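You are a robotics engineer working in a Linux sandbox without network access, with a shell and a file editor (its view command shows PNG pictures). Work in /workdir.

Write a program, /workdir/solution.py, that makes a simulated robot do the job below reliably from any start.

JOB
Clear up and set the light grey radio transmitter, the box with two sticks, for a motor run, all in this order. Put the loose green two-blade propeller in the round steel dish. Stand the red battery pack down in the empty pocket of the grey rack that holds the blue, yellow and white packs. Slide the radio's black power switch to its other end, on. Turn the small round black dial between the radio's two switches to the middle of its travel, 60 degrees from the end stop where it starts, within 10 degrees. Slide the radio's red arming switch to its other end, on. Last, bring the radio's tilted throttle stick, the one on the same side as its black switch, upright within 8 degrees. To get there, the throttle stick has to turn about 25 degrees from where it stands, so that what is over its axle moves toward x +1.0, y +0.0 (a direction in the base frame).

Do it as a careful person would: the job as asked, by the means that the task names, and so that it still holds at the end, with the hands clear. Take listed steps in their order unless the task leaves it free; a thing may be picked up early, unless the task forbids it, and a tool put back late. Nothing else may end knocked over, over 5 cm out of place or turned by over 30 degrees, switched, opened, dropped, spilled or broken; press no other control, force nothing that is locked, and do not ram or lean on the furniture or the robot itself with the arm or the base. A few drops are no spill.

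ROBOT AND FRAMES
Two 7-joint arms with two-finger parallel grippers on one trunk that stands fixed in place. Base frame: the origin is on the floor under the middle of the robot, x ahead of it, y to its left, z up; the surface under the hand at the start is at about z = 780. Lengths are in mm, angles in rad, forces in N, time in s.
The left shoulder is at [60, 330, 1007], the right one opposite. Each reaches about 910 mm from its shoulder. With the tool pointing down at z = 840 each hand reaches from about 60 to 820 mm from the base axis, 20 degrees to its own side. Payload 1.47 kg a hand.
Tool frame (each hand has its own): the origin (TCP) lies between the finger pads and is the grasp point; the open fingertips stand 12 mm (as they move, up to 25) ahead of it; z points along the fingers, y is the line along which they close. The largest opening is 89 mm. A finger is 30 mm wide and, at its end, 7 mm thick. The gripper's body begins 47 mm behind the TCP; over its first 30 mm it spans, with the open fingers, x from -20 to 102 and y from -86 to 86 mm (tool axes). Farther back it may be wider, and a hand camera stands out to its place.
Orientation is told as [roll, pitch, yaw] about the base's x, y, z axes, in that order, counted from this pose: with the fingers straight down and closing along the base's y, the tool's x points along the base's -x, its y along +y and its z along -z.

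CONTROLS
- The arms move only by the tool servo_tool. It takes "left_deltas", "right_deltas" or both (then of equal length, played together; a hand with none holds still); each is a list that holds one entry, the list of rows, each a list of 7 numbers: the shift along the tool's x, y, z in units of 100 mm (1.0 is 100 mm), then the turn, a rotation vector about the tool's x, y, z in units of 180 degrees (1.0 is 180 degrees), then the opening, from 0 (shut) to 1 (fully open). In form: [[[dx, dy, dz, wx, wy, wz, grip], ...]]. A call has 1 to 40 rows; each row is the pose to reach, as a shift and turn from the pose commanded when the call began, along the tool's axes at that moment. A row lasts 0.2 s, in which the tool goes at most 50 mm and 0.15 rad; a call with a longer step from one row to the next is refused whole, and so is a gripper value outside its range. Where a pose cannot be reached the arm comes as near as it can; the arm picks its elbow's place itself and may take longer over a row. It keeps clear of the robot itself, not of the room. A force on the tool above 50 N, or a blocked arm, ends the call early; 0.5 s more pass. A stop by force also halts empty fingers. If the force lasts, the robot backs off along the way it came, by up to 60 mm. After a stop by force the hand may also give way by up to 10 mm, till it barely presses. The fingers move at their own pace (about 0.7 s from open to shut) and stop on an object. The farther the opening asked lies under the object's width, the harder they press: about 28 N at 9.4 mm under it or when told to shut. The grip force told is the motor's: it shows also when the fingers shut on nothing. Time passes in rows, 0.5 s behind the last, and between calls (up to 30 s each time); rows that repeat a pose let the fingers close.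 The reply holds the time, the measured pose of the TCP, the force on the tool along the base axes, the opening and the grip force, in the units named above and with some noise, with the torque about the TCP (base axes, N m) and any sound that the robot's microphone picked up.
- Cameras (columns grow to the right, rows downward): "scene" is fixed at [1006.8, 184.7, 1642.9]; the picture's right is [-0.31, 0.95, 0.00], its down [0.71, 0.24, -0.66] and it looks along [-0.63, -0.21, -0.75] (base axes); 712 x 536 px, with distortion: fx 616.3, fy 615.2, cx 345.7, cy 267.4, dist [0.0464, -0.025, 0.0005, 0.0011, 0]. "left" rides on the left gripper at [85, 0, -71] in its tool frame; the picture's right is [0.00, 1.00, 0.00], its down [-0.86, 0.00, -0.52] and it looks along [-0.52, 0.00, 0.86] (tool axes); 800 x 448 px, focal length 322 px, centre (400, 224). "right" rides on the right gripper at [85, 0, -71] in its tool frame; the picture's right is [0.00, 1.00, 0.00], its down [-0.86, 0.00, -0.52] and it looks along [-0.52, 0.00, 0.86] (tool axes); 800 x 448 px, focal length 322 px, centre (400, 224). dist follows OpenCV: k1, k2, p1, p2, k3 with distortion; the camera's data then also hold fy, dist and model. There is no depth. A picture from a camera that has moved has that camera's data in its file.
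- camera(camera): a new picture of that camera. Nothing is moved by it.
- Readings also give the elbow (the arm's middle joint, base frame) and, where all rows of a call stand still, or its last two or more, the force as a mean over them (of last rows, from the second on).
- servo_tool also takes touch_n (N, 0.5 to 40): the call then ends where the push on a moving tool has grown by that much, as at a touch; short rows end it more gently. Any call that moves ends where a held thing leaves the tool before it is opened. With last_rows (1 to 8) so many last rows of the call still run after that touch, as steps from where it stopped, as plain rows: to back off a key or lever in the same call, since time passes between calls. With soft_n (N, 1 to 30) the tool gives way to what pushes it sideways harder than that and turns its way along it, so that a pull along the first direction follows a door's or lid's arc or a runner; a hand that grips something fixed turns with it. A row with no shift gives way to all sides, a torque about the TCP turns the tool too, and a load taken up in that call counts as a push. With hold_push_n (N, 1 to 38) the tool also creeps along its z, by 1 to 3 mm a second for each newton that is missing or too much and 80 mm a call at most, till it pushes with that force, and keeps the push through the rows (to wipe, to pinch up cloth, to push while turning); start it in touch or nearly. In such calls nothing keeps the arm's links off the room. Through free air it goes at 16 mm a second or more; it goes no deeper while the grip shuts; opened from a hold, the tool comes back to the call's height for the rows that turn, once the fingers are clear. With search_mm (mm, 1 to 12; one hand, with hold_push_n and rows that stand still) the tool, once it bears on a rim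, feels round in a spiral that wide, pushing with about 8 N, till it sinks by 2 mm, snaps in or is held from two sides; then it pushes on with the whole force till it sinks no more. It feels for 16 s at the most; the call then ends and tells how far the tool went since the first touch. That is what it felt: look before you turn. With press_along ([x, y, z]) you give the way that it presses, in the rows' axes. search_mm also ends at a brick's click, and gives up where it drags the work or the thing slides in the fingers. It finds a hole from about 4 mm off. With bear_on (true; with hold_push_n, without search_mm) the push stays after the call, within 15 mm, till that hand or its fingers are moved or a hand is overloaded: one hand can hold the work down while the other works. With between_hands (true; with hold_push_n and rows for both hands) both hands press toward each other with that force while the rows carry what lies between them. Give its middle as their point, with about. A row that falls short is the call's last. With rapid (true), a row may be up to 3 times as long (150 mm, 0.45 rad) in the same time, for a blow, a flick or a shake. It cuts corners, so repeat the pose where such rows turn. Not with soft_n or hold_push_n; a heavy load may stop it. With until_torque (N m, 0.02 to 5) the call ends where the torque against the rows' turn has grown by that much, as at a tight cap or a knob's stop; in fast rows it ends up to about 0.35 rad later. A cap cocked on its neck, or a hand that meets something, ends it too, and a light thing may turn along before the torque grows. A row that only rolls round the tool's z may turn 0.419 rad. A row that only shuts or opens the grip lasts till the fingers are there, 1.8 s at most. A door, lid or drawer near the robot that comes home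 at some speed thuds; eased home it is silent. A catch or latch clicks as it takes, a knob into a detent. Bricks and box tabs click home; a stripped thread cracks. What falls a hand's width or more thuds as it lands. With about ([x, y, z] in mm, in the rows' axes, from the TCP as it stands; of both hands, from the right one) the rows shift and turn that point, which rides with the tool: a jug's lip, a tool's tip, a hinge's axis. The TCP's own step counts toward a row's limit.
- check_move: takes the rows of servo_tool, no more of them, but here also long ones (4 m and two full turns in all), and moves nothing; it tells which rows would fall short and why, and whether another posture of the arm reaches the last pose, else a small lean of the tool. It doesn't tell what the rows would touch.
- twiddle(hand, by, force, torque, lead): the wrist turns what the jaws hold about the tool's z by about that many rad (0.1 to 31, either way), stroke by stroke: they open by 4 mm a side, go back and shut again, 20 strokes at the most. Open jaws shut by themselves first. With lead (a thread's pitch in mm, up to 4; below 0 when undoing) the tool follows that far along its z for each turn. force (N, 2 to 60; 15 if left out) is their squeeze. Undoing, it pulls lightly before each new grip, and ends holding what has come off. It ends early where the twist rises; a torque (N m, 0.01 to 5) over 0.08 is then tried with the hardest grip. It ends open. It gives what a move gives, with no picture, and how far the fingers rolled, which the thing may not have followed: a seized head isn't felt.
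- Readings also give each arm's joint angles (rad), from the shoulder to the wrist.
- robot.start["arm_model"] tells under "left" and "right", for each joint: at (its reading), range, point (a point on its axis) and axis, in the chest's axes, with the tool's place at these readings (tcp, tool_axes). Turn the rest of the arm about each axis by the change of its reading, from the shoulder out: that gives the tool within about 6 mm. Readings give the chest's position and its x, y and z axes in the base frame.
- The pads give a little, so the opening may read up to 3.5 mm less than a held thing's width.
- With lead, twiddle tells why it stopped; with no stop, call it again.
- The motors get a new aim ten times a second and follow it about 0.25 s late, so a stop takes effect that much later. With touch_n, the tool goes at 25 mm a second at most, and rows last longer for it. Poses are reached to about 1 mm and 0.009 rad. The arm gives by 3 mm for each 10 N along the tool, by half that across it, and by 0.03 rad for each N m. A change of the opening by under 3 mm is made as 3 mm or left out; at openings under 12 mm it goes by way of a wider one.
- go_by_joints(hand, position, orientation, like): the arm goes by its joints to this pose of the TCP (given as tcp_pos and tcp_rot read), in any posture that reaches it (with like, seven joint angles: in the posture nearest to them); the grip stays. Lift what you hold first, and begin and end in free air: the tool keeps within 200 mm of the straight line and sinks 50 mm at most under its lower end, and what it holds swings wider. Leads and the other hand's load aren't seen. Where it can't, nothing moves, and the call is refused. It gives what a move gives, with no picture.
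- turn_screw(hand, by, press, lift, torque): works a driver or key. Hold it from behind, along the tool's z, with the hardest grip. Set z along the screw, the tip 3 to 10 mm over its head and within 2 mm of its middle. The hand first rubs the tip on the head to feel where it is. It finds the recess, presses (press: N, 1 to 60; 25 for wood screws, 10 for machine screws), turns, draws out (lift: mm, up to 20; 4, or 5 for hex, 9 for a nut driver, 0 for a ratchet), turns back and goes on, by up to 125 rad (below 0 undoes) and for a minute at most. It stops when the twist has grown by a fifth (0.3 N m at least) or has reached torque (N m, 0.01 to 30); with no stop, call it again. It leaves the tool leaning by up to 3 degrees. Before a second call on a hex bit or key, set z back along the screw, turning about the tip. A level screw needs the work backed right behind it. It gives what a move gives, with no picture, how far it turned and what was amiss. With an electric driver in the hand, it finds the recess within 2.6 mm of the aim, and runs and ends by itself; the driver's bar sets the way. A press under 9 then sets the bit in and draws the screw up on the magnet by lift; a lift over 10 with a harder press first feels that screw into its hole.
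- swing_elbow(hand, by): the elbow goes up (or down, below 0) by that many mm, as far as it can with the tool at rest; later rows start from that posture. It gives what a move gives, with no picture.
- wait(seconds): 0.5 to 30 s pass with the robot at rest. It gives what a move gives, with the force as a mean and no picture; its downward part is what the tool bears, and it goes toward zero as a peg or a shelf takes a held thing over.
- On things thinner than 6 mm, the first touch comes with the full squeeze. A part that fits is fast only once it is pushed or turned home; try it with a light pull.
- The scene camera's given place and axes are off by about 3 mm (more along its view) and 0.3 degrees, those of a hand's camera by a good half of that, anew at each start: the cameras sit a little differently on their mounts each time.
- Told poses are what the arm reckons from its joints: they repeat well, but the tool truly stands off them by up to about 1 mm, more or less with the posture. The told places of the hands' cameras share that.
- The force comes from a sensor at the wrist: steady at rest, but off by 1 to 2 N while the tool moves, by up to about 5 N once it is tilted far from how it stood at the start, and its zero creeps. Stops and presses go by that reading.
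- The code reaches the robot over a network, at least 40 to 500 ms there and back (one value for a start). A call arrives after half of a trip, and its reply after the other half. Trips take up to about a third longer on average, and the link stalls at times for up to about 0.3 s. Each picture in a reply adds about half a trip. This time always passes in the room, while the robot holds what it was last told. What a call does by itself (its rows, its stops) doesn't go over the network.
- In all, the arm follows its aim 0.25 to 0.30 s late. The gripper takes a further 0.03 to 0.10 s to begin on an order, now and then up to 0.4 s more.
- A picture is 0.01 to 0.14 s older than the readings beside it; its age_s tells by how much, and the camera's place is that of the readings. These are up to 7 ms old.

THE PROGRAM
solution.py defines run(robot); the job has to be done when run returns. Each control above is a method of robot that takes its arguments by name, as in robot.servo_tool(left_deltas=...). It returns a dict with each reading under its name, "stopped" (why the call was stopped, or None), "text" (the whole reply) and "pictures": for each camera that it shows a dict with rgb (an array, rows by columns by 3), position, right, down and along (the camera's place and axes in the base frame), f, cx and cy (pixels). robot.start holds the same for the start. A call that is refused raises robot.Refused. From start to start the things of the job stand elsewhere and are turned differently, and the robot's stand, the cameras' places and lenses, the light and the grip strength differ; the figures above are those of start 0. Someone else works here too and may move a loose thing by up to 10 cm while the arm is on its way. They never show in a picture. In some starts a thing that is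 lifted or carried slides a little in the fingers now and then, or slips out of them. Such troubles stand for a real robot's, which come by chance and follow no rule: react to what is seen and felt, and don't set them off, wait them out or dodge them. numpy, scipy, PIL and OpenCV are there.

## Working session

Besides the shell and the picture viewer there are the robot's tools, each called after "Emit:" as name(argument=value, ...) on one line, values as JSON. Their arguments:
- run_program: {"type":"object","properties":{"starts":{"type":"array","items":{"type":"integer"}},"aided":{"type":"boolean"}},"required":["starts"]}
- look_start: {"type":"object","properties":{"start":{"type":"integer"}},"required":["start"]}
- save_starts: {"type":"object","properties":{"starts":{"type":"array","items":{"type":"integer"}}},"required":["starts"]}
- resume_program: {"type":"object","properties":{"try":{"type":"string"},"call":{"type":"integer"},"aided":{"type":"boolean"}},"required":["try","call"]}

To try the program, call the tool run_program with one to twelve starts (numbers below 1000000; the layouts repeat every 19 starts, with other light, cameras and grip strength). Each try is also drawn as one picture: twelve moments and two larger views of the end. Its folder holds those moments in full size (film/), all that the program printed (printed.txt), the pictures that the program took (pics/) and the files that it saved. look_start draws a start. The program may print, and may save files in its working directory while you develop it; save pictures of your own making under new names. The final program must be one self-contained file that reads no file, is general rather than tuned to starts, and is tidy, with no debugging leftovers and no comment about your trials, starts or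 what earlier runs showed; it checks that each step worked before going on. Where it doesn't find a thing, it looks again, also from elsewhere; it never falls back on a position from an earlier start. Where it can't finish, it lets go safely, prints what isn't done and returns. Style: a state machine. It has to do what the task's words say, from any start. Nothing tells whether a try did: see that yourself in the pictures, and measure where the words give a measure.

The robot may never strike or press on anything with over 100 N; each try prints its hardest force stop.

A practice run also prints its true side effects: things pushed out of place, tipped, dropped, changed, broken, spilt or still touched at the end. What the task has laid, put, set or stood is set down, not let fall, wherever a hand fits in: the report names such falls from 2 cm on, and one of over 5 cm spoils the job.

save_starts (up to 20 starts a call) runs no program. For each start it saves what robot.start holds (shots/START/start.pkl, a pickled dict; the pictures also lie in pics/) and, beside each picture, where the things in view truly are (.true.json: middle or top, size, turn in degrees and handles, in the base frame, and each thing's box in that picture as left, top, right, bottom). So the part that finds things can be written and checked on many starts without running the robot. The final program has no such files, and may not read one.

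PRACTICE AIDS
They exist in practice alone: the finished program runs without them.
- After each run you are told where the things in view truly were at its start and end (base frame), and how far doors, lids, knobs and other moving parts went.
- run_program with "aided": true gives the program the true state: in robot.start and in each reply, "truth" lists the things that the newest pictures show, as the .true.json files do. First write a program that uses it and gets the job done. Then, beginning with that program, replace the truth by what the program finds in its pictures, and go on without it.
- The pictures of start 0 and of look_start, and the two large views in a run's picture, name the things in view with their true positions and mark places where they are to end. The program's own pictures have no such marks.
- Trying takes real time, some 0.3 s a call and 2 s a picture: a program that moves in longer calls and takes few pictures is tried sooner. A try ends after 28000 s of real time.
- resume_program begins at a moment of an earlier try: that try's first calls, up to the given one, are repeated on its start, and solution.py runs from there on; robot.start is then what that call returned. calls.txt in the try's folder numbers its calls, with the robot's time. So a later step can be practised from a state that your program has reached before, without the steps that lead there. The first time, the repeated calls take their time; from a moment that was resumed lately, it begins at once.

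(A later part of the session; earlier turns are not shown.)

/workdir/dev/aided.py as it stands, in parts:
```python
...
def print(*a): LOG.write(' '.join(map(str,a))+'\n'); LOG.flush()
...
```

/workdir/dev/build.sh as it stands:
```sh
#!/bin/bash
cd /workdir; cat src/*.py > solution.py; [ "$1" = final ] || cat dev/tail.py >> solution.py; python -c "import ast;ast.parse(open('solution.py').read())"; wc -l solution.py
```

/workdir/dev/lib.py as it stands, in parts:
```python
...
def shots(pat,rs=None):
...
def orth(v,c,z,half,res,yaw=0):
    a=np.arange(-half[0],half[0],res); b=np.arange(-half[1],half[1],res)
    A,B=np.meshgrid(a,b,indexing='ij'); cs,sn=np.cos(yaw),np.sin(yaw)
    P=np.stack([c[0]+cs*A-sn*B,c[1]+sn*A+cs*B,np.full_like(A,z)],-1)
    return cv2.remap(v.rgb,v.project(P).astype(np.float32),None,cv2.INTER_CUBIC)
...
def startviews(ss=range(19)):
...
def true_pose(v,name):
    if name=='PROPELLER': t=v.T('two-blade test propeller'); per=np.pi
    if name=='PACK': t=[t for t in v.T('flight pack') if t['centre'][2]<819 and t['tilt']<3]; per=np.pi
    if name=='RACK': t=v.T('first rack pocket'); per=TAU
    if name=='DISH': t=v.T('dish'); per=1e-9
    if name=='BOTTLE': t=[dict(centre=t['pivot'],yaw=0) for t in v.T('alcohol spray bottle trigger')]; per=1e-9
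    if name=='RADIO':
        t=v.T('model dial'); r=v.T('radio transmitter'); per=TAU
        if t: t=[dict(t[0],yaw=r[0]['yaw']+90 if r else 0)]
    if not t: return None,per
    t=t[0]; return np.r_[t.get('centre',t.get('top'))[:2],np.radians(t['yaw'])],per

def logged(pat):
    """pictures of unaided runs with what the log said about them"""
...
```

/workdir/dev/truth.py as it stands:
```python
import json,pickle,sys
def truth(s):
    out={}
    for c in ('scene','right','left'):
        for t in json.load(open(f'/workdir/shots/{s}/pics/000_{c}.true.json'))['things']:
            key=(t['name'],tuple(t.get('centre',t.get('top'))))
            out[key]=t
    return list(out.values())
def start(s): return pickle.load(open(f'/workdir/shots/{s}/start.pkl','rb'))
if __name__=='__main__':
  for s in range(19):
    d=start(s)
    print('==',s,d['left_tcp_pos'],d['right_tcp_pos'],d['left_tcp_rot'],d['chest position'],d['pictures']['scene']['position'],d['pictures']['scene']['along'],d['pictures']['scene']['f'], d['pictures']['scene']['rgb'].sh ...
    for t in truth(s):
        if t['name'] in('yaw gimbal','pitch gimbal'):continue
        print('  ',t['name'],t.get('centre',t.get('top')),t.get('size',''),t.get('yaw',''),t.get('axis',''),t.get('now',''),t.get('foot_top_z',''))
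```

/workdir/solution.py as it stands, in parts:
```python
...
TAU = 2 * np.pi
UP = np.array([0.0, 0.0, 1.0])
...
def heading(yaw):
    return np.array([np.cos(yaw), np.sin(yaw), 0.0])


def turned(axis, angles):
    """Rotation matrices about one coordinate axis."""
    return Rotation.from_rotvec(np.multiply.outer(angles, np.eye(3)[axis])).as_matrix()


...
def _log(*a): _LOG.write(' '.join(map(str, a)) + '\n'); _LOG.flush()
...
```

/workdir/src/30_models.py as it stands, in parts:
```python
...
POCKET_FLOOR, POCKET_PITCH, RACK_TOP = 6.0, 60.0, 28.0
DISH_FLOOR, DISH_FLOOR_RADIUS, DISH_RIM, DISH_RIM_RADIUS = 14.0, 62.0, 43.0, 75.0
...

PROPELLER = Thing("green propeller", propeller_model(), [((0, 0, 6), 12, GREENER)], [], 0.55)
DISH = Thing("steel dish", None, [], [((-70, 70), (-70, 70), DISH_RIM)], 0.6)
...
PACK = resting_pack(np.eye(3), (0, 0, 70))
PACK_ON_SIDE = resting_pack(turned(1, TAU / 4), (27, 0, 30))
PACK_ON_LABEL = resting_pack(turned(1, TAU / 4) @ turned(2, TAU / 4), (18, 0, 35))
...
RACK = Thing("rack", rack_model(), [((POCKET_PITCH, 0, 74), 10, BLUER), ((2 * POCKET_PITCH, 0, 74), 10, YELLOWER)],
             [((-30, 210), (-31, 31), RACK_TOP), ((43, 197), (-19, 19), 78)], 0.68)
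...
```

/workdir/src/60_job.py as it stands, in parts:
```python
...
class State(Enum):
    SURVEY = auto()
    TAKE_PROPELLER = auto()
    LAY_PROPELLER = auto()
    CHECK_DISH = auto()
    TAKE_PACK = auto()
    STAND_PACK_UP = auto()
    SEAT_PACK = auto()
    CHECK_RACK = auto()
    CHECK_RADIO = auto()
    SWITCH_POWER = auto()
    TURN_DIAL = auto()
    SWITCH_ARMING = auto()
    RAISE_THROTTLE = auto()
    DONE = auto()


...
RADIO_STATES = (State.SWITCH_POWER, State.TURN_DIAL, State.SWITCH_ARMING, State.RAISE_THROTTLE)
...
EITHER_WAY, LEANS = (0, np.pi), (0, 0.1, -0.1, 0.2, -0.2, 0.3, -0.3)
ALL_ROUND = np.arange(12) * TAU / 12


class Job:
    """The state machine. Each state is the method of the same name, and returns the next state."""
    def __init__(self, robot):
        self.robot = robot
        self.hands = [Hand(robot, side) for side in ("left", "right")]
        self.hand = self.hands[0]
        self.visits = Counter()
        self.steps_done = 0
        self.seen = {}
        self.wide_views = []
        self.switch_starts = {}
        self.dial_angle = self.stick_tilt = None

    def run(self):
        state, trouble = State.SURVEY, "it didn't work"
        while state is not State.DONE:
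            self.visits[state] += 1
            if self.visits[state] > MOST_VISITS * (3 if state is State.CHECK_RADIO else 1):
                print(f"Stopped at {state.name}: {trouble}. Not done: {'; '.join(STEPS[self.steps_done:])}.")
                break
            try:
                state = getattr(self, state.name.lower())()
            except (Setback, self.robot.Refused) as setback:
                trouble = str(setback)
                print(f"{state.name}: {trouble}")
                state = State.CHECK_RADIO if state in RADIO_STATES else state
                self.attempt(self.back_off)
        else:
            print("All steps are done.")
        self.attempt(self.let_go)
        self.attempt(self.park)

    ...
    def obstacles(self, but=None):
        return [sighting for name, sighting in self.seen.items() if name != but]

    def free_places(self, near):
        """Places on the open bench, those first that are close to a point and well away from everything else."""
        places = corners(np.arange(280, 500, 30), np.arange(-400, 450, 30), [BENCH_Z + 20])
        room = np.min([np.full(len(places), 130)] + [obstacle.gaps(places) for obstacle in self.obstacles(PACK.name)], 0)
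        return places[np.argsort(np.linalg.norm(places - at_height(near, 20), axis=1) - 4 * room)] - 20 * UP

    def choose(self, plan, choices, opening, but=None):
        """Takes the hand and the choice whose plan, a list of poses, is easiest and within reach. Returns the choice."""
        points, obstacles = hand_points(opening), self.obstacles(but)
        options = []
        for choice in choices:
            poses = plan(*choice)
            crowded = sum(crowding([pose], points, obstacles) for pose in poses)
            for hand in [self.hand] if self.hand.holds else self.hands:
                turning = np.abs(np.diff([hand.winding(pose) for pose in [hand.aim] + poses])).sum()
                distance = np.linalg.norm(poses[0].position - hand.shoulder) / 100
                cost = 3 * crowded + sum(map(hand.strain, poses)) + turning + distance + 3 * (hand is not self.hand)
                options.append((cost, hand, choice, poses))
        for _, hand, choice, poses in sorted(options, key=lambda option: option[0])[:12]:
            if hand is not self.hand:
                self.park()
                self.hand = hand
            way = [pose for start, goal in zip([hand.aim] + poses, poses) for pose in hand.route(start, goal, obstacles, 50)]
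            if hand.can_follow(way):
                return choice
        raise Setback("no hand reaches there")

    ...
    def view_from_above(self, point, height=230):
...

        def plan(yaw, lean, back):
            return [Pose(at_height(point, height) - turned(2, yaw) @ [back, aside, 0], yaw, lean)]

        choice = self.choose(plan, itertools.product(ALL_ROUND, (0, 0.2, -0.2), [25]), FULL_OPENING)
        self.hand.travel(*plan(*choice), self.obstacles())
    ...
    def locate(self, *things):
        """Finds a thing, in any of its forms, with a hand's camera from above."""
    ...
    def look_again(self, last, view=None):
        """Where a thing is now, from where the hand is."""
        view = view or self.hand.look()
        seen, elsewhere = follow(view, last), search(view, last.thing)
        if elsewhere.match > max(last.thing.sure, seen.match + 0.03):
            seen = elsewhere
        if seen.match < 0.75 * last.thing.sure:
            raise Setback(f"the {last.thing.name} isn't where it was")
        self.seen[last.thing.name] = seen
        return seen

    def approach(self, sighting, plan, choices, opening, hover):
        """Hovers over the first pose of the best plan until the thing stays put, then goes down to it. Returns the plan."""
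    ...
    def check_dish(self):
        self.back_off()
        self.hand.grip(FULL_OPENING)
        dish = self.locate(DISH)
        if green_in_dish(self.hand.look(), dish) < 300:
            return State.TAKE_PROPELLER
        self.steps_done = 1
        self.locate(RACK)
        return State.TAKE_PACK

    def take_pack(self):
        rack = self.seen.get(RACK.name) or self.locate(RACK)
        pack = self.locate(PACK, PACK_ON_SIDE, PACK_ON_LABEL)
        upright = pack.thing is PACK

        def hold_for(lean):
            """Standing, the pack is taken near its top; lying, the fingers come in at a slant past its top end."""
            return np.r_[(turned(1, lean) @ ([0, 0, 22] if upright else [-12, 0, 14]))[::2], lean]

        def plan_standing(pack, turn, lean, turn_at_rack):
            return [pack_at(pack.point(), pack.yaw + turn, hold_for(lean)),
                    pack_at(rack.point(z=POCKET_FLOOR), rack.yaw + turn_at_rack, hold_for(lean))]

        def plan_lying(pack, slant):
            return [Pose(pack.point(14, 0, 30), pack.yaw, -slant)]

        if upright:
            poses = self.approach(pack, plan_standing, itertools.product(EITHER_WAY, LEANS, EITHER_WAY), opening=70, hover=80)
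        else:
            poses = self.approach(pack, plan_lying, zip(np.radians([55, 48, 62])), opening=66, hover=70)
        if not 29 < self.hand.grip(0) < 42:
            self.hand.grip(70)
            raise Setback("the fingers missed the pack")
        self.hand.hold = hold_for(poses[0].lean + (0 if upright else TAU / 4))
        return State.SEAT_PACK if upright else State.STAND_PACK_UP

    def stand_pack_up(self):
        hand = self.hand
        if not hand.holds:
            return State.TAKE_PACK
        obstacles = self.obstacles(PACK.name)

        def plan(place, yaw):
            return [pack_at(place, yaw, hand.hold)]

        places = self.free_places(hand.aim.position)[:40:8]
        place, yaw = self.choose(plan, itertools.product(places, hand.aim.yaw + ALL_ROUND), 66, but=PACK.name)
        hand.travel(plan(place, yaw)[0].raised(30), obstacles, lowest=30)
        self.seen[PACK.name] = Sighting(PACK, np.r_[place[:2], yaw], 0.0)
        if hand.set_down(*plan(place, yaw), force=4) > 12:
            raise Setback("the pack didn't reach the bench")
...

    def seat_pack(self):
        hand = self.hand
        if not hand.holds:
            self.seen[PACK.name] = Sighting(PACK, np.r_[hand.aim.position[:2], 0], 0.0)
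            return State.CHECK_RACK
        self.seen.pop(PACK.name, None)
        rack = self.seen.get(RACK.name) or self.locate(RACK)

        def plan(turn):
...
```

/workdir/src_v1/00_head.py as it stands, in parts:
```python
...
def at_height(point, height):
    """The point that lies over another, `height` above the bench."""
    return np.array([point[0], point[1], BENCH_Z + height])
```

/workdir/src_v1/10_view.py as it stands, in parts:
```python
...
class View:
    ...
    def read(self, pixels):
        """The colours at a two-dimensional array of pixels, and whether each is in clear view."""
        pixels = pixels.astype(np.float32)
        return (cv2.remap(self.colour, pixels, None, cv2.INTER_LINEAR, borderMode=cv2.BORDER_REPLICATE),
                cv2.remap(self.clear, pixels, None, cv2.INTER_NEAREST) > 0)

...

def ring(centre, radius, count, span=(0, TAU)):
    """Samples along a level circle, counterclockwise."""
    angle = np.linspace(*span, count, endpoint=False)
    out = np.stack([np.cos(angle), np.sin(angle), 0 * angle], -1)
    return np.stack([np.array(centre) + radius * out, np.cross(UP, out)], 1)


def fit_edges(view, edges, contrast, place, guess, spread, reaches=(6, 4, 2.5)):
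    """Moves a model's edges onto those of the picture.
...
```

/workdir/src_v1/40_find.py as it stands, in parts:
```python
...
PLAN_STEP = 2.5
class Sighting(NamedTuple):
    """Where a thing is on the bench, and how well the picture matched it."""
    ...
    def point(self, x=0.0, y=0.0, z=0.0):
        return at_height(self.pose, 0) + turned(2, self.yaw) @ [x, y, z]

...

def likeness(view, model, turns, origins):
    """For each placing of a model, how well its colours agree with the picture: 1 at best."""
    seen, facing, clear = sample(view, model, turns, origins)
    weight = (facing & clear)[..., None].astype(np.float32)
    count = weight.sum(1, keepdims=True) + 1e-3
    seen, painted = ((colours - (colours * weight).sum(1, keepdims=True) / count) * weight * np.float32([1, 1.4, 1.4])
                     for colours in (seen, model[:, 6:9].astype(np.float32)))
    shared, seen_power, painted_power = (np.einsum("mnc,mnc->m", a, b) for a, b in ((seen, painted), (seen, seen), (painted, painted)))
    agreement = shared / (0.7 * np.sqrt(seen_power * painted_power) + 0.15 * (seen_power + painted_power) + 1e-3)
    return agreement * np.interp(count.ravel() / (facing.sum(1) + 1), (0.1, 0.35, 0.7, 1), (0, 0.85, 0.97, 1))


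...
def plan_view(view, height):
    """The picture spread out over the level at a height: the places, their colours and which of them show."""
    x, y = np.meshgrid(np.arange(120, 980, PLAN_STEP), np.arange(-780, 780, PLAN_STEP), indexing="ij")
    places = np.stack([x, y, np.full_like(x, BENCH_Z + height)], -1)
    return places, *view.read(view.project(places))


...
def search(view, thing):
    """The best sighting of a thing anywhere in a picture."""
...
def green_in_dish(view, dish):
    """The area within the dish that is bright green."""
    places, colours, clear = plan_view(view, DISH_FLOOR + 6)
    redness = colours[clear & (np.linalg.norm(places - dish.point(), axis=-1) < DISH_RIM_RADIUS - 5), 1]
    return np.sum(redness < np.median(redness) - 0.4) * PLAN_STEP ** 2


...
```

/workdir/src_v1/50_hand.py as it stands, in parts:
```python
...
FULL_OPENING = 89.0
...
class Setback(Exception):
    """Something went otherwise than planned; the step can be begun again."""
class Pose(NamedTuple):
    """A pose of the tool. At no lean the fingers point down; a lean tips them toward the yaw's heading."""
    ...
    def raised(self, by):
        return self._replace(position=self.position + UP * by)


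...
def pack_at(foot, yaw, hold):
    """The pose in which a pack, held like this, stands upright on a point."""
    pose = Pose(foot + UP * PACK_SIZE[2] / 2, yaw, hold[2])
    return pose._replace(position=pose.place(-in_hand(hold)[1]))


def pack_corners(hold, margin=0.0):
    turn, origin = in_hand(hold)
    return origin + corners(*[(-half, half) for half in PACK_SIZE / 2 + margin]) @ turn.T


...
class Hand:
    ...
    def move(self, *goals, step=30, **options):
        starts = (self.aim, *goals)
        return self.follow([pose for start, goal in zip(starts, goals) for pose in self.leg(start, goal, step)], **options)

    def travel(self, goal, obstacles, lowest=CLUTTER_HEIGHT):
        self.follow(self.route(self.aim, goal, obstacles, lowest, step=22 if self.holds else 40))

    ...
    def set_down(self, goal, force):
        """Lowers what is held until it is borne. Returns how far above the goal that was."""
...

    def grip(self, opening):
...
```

```bash
cd /workdir/dev && cat > t5.py <<'EOF'
from lib import *
def area(v,p,r=62):
    places, colours, clear = plan_view(v, DISH_FLOOR + 6)
    red = colours[clear & (np.linalg.norm(places - at_height(p,20), axis=-1) < r), 1]
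    return [int(np.sum(red < np.median(red) - t) * PLAN_STEP ** 2) for t in (0.1,0.15,0.2,0.3,0.4)]
for v in logged('00[67]*'):
    for fn,n,p,m in v.res:
        if n=='steel dish' and m>0.6 and v.side!='scene' and v.tcp[2]<1050 and v.state in('survey','check_dish') and len(v.res)==1: print(v.name,area(v,p,56),area(v,p,70))
for pat in ('dish','dish_done'):
  for v in shots(pat,sorted(glob.glob('/workdir/runs/00[45]_*'))):
    s=search(v,DISH); print(v.name,round(v.tcp[2]),round(s.match,2),area(v,s.pose,56),area(v,s.pose,70))
EOF
python t5.py
```

```text
006_start0/04_survey.pkl [0, 0, 0, 0, 0] [0, 0, 0, 0, 0]
006_start0/11_check_dish.pkl [837, 762, 706, 550, 431] [1012, 762, 706, 550, 431]
006_start5/04_survey.pkl [0, 0, 0, 0, 0] [0, 0, 0, 0, 0]
006_start5/14_check_dish.pkl [856, 787, 768, 662, 581] [856, 787, 768, 662, 581]
007_start12/04_survey.pkl [0, 0, 0, 0, 0] [0, 0, 0, 0, 0]
007_start12/10_check_dish.pkl [781, 706, 631, 562, 437] [987, 718, 631, 562, 437]
007_start13/04_survey.pkl [0, 0, 0, 0, 0] [0, 0, 0, 0, 0]
007_start13/13_check_dish.pkl [543, 500, 425, 250, 137] [543, 500, 425, 256, 137]
007_start14/04_survey.pkl [0, 0, 0, 0, 0] [0, 0, 0, 0, 0]
007_start14/10_check_dish.pkl [818, 731, 675, 543, 387] [1000, 731, 675, 543, 387]
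007_start15/04_survey.pkl [0, 0, 0, 0, 0] [0, 0, 0, 0, 0]
007_start15/10_check_dish.pkl [812, 756, 687, 556, 406] [875, 762, 687, 556, 406]
007_start16/04_survey.pkl [0, 0, 0, 0, 0] [0, 0, 0, 0, 0]
007_start16/10_check_dish.pkl [868, 787, 743, 656, 537] [912, 800, 743, 656, 537]
007_start17/04_survey.pkl [0, 0, 0, 0, 0] [0, 0, 0, 0, 0]
007_start17/10_check_dish.pkl [843, 750, 700, 612, 400] [881, 750, 700, 612, 400]
007_start18/04_survey.pkl [0, 0, 0, 0, 0] [0, 0, 0, 0, 0]
007_start18/11_check_dish.pkl [825, 725, 681, 506, 356] [1062, 762, 681, 506, 356]
007_start3/04_survey.pkl [0, 0, 0, 0, 0] [0, 0, 0, 0, 0]
007_start3/10_check_dish.pkl [850, 793, 718, 550, 362] [900, 806, 718, 550, 362]
004_start0/05_dish.pkl 900 0.63 [812, 768, 737, 706, 631] [1050, 975, 931, 868, 750]
004_start12/05_dish.pkl 899 0.7 [662, 556, 450, 81, 0] [868, 687, 518, 87, 0]
004_start5/05_dish.pkl 900 0.68 [850, 837, 818, 793, 762] [1137, 1081, 1031, 993, 962]
005_start1/05_dish.pkl 900 0.62 [812, 787, 762, 737, 712] [1062, 1000, 968, 925, 887]
005_start10/05_dish.pkl 899 0.65 [825, 793, 768, 718, 675] [1062, 1000, 987, 906, 850]
005_start11/05_dish.pkl 900 0.65 [843, 818, 800, 750, 718] [1100, 1050, 1018, 962, 912]
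005_start2/05_dish.pkl 900 0.64 [868, 837, 800, 743, 712] [1087, 1050, 1012, 956, 912]
005_start3/05_dish.pkl 900 0.66 [756, 750, 725, 668, 606] [962, 950, 925, 856, 762]
005_start4/05_dish.pkl 900 0.66 [812, 793, 762, 737, 681] [1050, 993, 962, 931, 862]
005_start6/05_dish.pkl 900 0.61 [1031, 887, 875, 806, 750] [1293, 1100, 1087, 1018, 956]
005_start7/08_dish.pkl 900 0.63 [812, 762, 737, 712, 656] [1037, 968, 925, 881, 818]
005_start8/05_dish.pkl 900 0.65 [1000, 800, 762, 731, 700] [1206, 1000, 956, 875, 793]
005_start9/05_dish.pkl 900 0.69 [681, 606, 531, 218, 0] [868, 725, 606, 243, 0]
004_start0/07_dish_done.pkl 900 0.78 [743, 687, 650, 562, 400] [962, 737, 656, 562, 400]
004_start12/07_dish_done.pkl 900 0.97 [575, 481, 350, 200, 150] [600, 481, 356, 200, 150]
004_start5/07_dish_done.pkl 900 0.88 [775, 756, 725, 681, 568] [787, 756, 725, 681, 568]
005_start1/07_dish_done.pkl 900 0.77 [793, 731, 712, 650, 575] [837, 737, 712, 650, 575]
005_start10/07_dish_done.pkl 900 0.82 [793, 737, 706, 600, 425] [1231, 868, 700, 600, 418]
005_start11/07_dish_done.pkl 899 0.83 [781, 725, 668, 606, 500] [825, 725, 668, 606, 500]
005_start2/07_dish_done.pkl 900 0.83 [793, 712, 687, 650, 550] [868, 712, 681, 650, 550]
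005_start3/07_dish_done.pkl 900 0.76 [800, 750, 712, 650, 475] [1081, 812, 706, 643, 475]
005_start4/07_dish_done.pkl 900 0.79 [825, 781, 731, 675, 518] [1006, 818, 731, 675, 518]
005_start6/07_dish_done.pkl 900 0.76 [731, 700, 681, 618, 543] [1393, 868, 687, 618, 543]
005_start7/10_dish_done.pkl 900 0.81 [762, 731, 693, 612, 462] [931, 737, 693, 612, 462]
005_start8/07_dish_done.pkl 900 0.87 [750, 706, 668, 631, 556] [1381, 1037, 831, 631, 556]
005_start9/07_dish_done.pkl 900 0.95 [587, 512, 443, 275, 175] [700, 518, 443, 287, 175]
```

```bash
cd /workdir/dev && cat > t6.py <<'EOF'
from lib import *
ims=[]
for v in startviews():
    if v.kind!='scene': continue
    im=orth(v,(480,0),780,(330,720),2.75)[::-1,::-1][...,::-1].copy()
    def px(p): return (int((720-p[1])/2.75),int((810-p[0])/2.75))
    for n,c in (('PACK',(0,0,255)),('RACK',(255,255,0)),('PROPELLER',(0,255,0))):
        p,_=true_pose(v,n)
        if p is not None: cv2.circle(im,px(p),9,c,1)
    cv2.putText(im,v.name,(5,18),0,0.55,(0,255,255),1); ims.append(im)
ims+= [ims[0]*0]*2
cv2.imwrite('/tmp/a.jpg',np.vstack([np.hstack(ims[i:i+3]) for i in range(0,21,3)]),[1,92])
EOF
python t6.py
```

```text
(no output)
```

View /tmp/a.jpg

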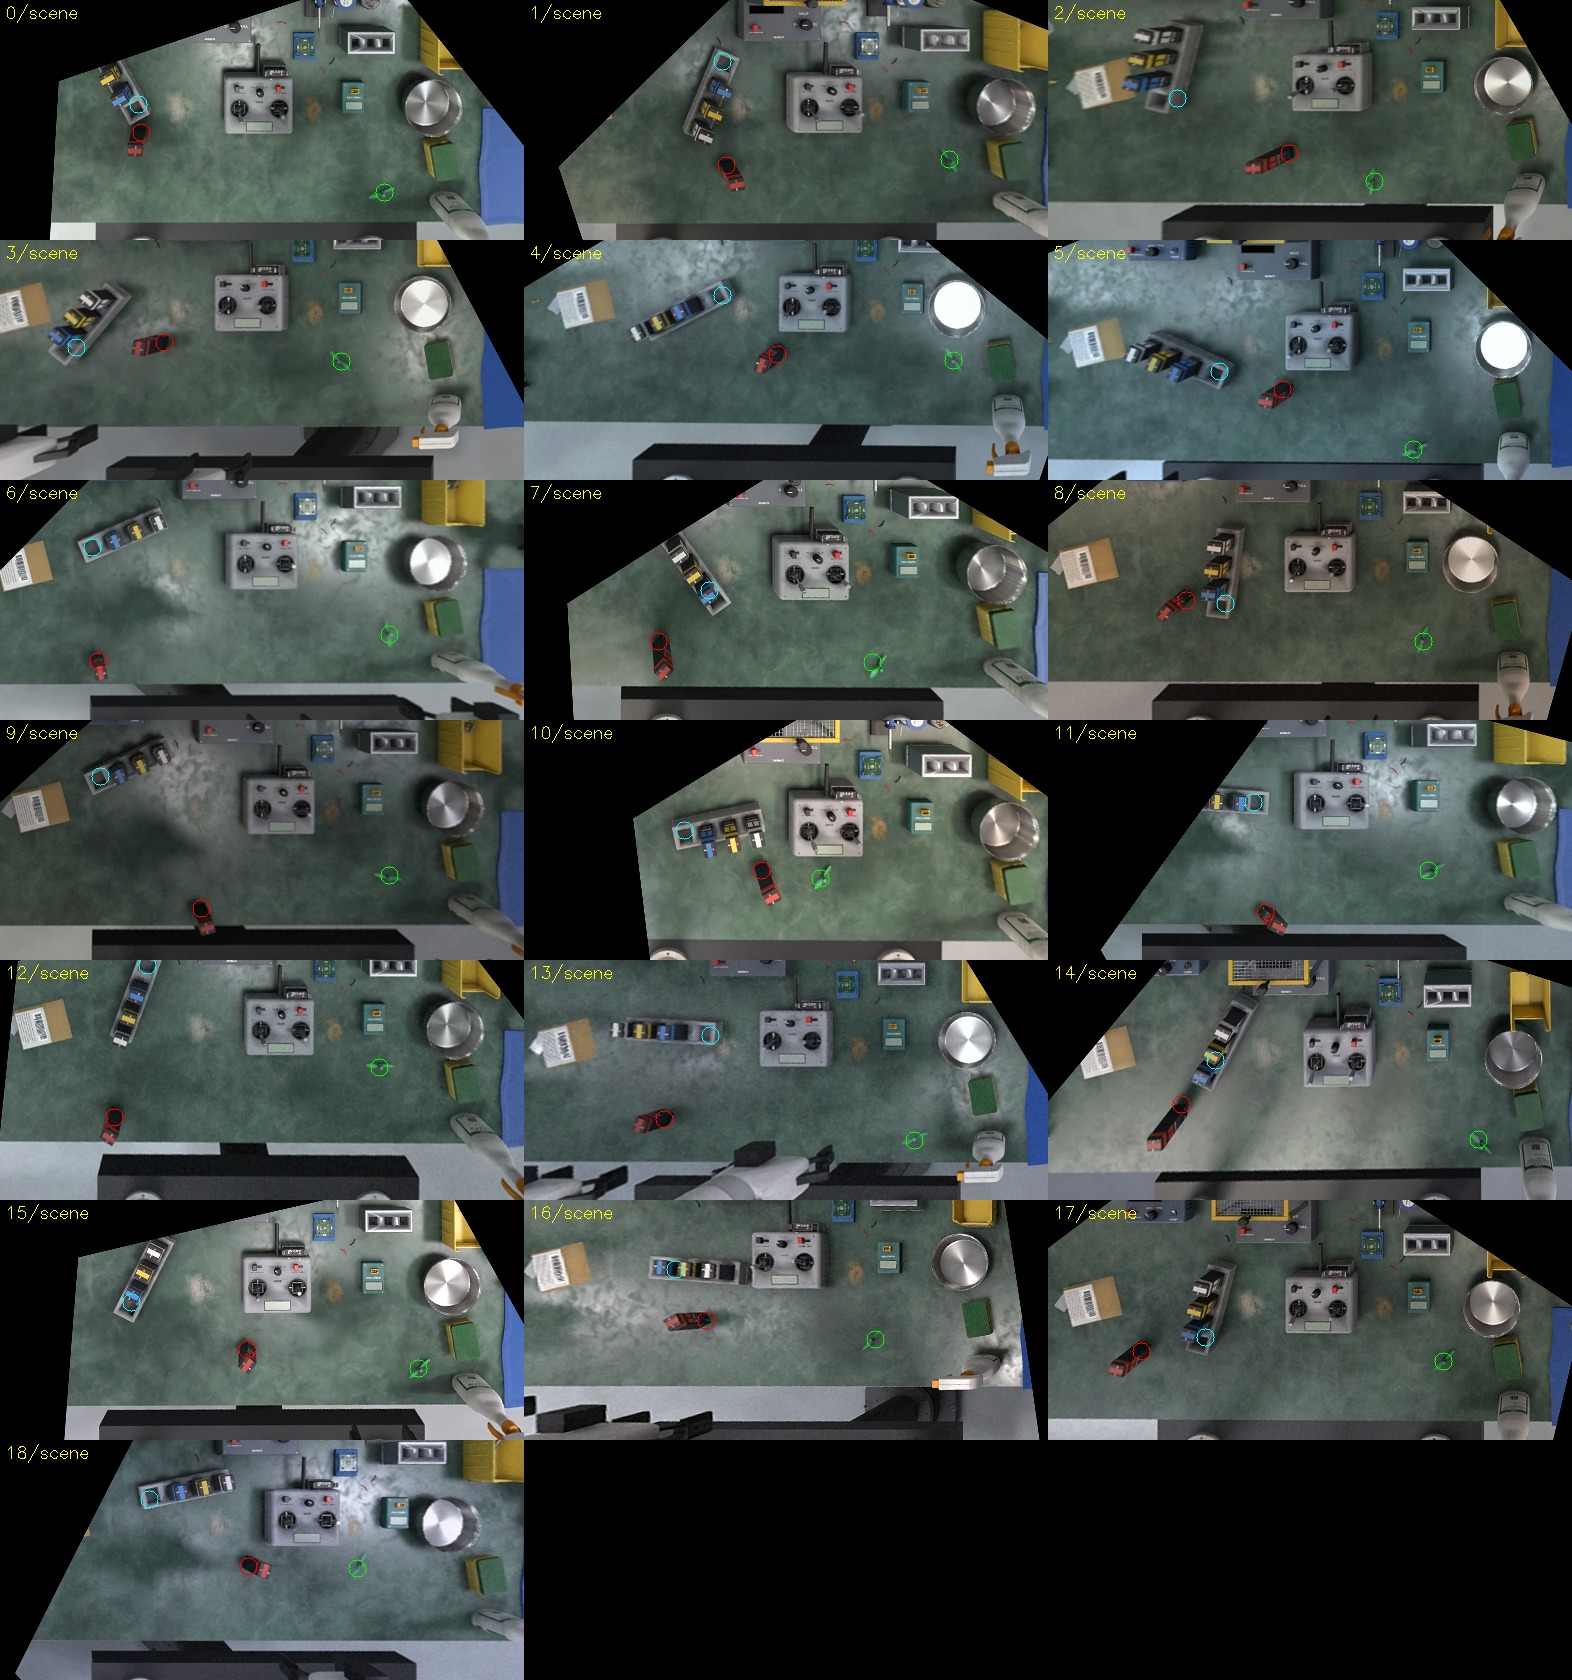

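```bash
cd /workdir && python - <<'EOF'
import re
def sub(f,a,b):
    s=open(f).read(); assert s.count(a)==1,(f,a,s.count(a)); open(f,'w').write(s.replace(a,b))
F='src/40_find.py'
sub(F,'''def likeness(view, model, turns, origins):
    """For each placing of a model, how well its colours agree with the picture: 1 at best."""
''','''def agreement(shared, seen, painted):
    """A correlation from sums of products, lessened where the two contrasts differ in strength."""
    return shared / (0.7 * np.sqrt(seen * painted) + 0.15 * (seen + painted) + 1e-3)


def likeness(view, model, turns, origins):
    """For each placing of a model, how well its colours agree with the picture: 1 at best.

    Half of it is taken channel by channel, so that glare, which upsets the lightness, leaves the hues their say.
    """
''')
sub(F,'''    shared, seen_power, painted_power = (np.einsum("mnc,mnc->m", a, b) for a, b in ((seen, painted), (seen, seen), (painted, painted)))
    agreement = shared / (0.7 * np.sqrt(seen_power * painted_power) + 0.15 * (seen_power + painted_power) + 1e-3)
    return agreement * np.interp(count.ravel() / (facing.sum(1) + 1), (0.1, 0.35, 0.7, 1), (0, 0.85, 0.97, 1))
''','''    sums = np.array([np.einsum("mnc,mnc->mc", a, b) for a, b in ((seen, painted), (seen, seen), (painted, painted))])
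    match = (agreement(*sums.sum(2)) + np.average(agreement(*sums), 1, sums[2] + 1e-6)) / 2
    return match * np.interp(count.ravel() / (facing.sum(1) + 1), (0.1, 0.35, 0.7, 1), (0, 0.85, 0.97, 1))
''')
sub(F,'''    """The area within the dish that is bright green."""''','''    """The area on the dish's floor that is green."""''')
sub(F,"< DISH_RIM_RADIUS - 5), 1]","< DISH_FLOOR_RADIUS), 1]")
sub(F,"np.median(redness) - 0.4)","np.median(redness) - 0.17)")
sub('src/30_models.py',"GREENER)], [], 0.55)","GREENER)], [], 0.6)")
sub('src/10_view.py','''def ring(centre, radius, count, span=(0, TAU)):
    """Samples along a level circle, counterclockwise."""
    angle = np.linspace(*span, count, endpoint=False)
    out = np.stack([np.cos(angle), np.sin(angle), 0 * angle], -1)
    return np.stack([np.array(centre) + radius * out, np.cross(UP, out)], 1)


''','')
F='src/60_job.py'
sub(F,"seen.match < 0.75 * last.thing.sure:","seen.match < 0.42:")
sub(F,"dish) < 300:","dish) < 150:")
sub(F,"np.arange(280, 500, 30), np.arange(-400, 450, 30)","np.arange(360, 490, 30), np.arange(-300, 400, 30)")
sub(F,'''        def plan(yaw, lean, back):
            return [Pose(at_height(point, height) - turned(2, yaw) @ [back, aside, 0], yaw, lean)]

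        choice = self.choose(plan, itertools.product(ALL_ROUND, (0, 0.2, -0.2), [25]), FULL_OPENING)''','''        def plan(yaw, lean):
            return [Pose(at_height(point, height) - turned(2, yaw) @ [25, aside, 0], yaw, lean)]

        choice = self.choose(plan, itertools.product(ALL_ROUND, (0, 0.2, -0.2)), FULL_OPENING)''')
sub(F,'''    STAND_PACK_UP = auto()
''','''    TAKE_LYING_PACK = auto()
    LAY_PACK_OUT = auto()
    STAND_PACK_UP = auto()
''')
s=open(F).read()
a=s.index('    def take_pack(self):'); b=s.index('    def seat_pack(self):')
s=s[:a]+'''    def take_pack(self):
        rack = self.seen.get(RACK.name) or self.locate(RACK)
        pack = self.locate(PACK, PACK_ON_SIDE, PACK_ON_LABEL)
        if pack.thing is not PACK:
            return State.TAKE_LYING_PACK

        def plan(pack, turn, lean, turn_at_rack):
            return [pack_at(pack.point(), pack.yaw + turn, hold_at(STANDING_GRIP, lean)),
                    pack_at(rack.point(z=POCKET_FLOOR), rack.yaw + turn_at_rack, hold_at(STANDING_GRIP, lean))]

        pose, _ = self.approach(pack, plan, itertools.product(EITHER_WAY, LEANS, EITHER_WAY), opening=70, hover=80)
        self.grip_pack(hold_at(STANDING_GRIP, pose.lean))
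        return State.SEAT_PACK

    def grip_pack(self, hold):
        if not 29 < self.hand.grip(0) < 42:
            self.hand.grip(70)
            raise Setback("the fingers missed the pack")
        self.hand.hold = hold

    def take_lying_pack(self):
        """Comes in at a slant past the pack's top end, so as to stand it up; where there is no room for that, from above."""
        pack = self.seen[PACK.name]

        def plan(pack, turn, lean):
            return [lying_grip(pack.point(), pack.yaw, turn, lean)]

        try:
            choices = [self.choose(lambda *choice: plan(pack, *choice), [(0, SLANT)], 66, but=PACK.name, roomy=True)]
        except Setback:
            choices = itertools.product(EITHER_WAY, LEANS[:5])
        pose, = self.approach(pack, plan, choices, opening=66, hover=80)
        self.grip_pack(hold_at(LYING_GRIP, pose.lean + TAU / 4))
        self.pack_turn = pose.yaw - self.seen[PACK.name].yaw
        return State.STAND_PACK_UP if pose.lean == SLANT else State.LAY_PACK_OUT

    def put_pack_down(self, plan, thing):
        """Sets the held pack down on the open bench by the first pose of the best plan."""
        hand = self.hand
        self.seen[PACK.name] = Sighting(thing, np.r_[hand.aim.position[:2], 0], 0.0)
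        if hand.holds:
            places = self.free_places(hand.aim.position)[:40:8]
            place, yaw = self.choose(plan, itertools.product(places, ALL_ROUND), 66, but=PACK.name)
            hand.travel(plan(place, yaw)[0].raised(25), self.obstacles(PACK.name), lowest=30)
            self.seen[PACK.name] = Sighting(thing, np.r_[place[:2], yaw], 0.0)
            if hand.set_down(plan(place, yaw)[0], force=4) > 15:
                raise Setback("the pack didn't reach the bench")
            hand.grip(66)
            hand.move(hand.aim.raised(80))
        return State.TAKE_PACK

    def lay_pack_out(self):
        """Lays the pack where it can be taken at a slant."""
        lean = self.hand.aim.lean

        def plan(place, yaw):
            return [lying_grip(place, yaw, self.pack_turn, lean), lying_grip(place, yaw, 0, SLANT)]

        return self.put_pack_down(plan, PACK_ON_SIDE)

    def stand_pack_up(self):
        return self.put_pack_down(lambda place, yaw: [pack_at(place, yaw, self.hand.hold)], PACK)

'''+s[b:]
open(F,'w').write(s)
sub(F,"ALL_ROUND = np.arange(12) * TAU / 12\n","""ALL_ROUND = np.arange(12) * TAU / 12
STANDING_GRIP, LYING_GRIP, SLANT = (0, 0, 22), (-12, 0, 14), np.radians(-50)
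RETRY_AT = {State.TAKE_LYING_PACK: State.TAKE_PACK, **dict.fromkeys(RADIO_STATES, State.CHECK_RADIO)}
""")
sub(F,"state = State.CHECK_RADIO if state in RADIO_STATES else state","state = RETRY_AT.get(state, state)\n                self.setbacks += 1")
sub(F,"        self.steps_done = 0\n","        self.steps_done = self.setbacks = 0\n        self.chance = np.random.default_rng(0)\n")
sub(F,"self.dial_angle = self.stick_tilt = None","self.dial_angle = self.stick_tilt = self.pack_turn = None")
sub(F,'''    def choose(self, plan, choices, opening, but=None):
        """Takes the hand and the choice whose plan, a list of poses, is easiest and within reach. Returns the choice."""''','''    def choose(self, plan, choices, opening, but=None, roomy=False):
        """Takes the hand and the choice whose plan, a list of poses, is easiest and within reach. Returns the choice.

        After setbacks, plans that are nearly as easy get their turn. With `roomy`, no crowded plan is taken.
        """''')
sub(F,"            for hand in [self.hand] if self.hand.holds else self.hands:\n","            if roomy and crowded > 0:\n                continue\n            for hand in [self.hand] if self.hand.holds else self.hands:\n")
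sub(F,"options.append((cost, hand, choice, poses))","options.append((cost + self.chance.uniform(0, min(self.setbacks, 4)), hand, choice, poses))")
sub('src/50_hand.py','''def pack_corners(''','''def hold_at(grip, lean):
    """The hold on a pack that is gripped at this point from its middle, by a tool that leans so when the pack stands."""
    return np.r_[(turned(1, lean) @ grip)[::2], lean]


def lying_grip(middle, yaw, turn, lean):
    """The pose that grips a pack which lies with its top toward a yaw."""
    return Pose(at_height(middle, 30) + 14 * heading(yaw), yaw + turn, lean)


def pack_corners(''')
EOF
cat > dev/drop.py <<'EOF'


# ======== practice only: lay the pack on its side once, to rehearse the recovery
_seat = Job.seat_pack
def _seat_drop(self):
    if not getattr(self, '_dropped', False):
        self._dropped = True
        h = self.hand; rng = np.random.default_rng(int(abs(self.robot.start['left_tcp_pos'][0] * 10)))
        rack = self.seen[RACK.name]; part = rng.uniform(0.0, 0.6)
        p = h.aim.position + part * (rack.point() - h.aim.position) * [1, 1, 0]; p[0] = max(p[0], 380)
        goal = Pose(p + UP * 50, h.aim.yaw, rng.choice([-0.45, 0.45]))
        h.travel(goal, self.obstacles(PACK.name), lowest=50); h.grip(80); h.move(h.aim._replace(lean=0.0).raised(30)); h.grip(0)
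        _log('DROPPED')
    return _seat(self)
Job.seat_pack = _seat_drop
EOF
dev/build.sh && cat dev/drop.py >> solution.py && cd dev && python -c "
from lib import *
for f,p in (('14_lost',0),('15_pack',0)):
  for v in shots(f[3:],['/workdir/runs/004_start5']):
    if f in v.name: print(v.name,v.tcp,[ (t['centre'],t.get('yaw'),t.get('tilt')) for t in v.T('flight pack') if t['centre'][2]<810],[(s.pose.round(1),round(s.match,2)) for s in (search(v,t) for t in (PACK,PACK_ON_SIDE,PACK_ON_LABEL))])
"
```

```text
1241 solution.py
004_start5/14_lost.pkl [411.2 126.8 934.4] [([432.0, 97.0, 796.0], 52.0, 90)] [(array([433. ,  99.5,   0. ]), np.float64(0.61)), (array([4.334e+02, 9.550e+01, 1.000e-01]), np.float64(0.83)), (array([430. , 100.8,   6.3]), np.float64(0.57))]
004_start5/15_pack.pkl [431.6  96.7 917.9] [([432.0, 97.0, 796.0], 52.0, 90)] [(array([4.419e+02, 8.150e+01, 3.000e-01]), np.float64(0.55)), (array([4.351e+02, 8.870e+01, 4.000e-01]), np.float64(0.66)), (array([446.1, 108.5,   5.8]), np.float64(0.47))]
```

```bash
cd /workdir && python - <<'EOF'
def sub(f,a,b):
    s=open(f).read(); assert s.count(a)==1,(f,a,s.count(a)); open(f,'w').write(s.replace(a,b))
F='src/60_job.py'
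sub(F,'''        self.grip_pack(hold_at(LYING_GRIP, pose.lean + TAU / 4))
        self.pack_turn = pose.yaw - self.seen[PACK.name].yaw
''','''        way = np.sign(np.cos(pose.yaw - self.seen[PACK.name].yaw))
        self.grip_pack(hold_at(np.multiply(LYING_GRIP, (way, 1, 1)), pose.lean + way * TAU / 4))
''')
sub(F,'''        lean = self.hand.aim.lean

        def plan(place, yaw):
            return [lying_grip(place, yaw, self.pack_turn, lean),''','''        turn, lean = np.pi * (self.hand.hold[2] < 0), self.hand.aim.lean

        def plan(place, yaw):
            return [lying_grip(place, yaw, turn, lean),''')
sub(F," = self.pack_turn = None"," = None")
EOF
dev/build.sh && cat dev/drop.py >> solution.py
```

```text
1241 solution.py
```

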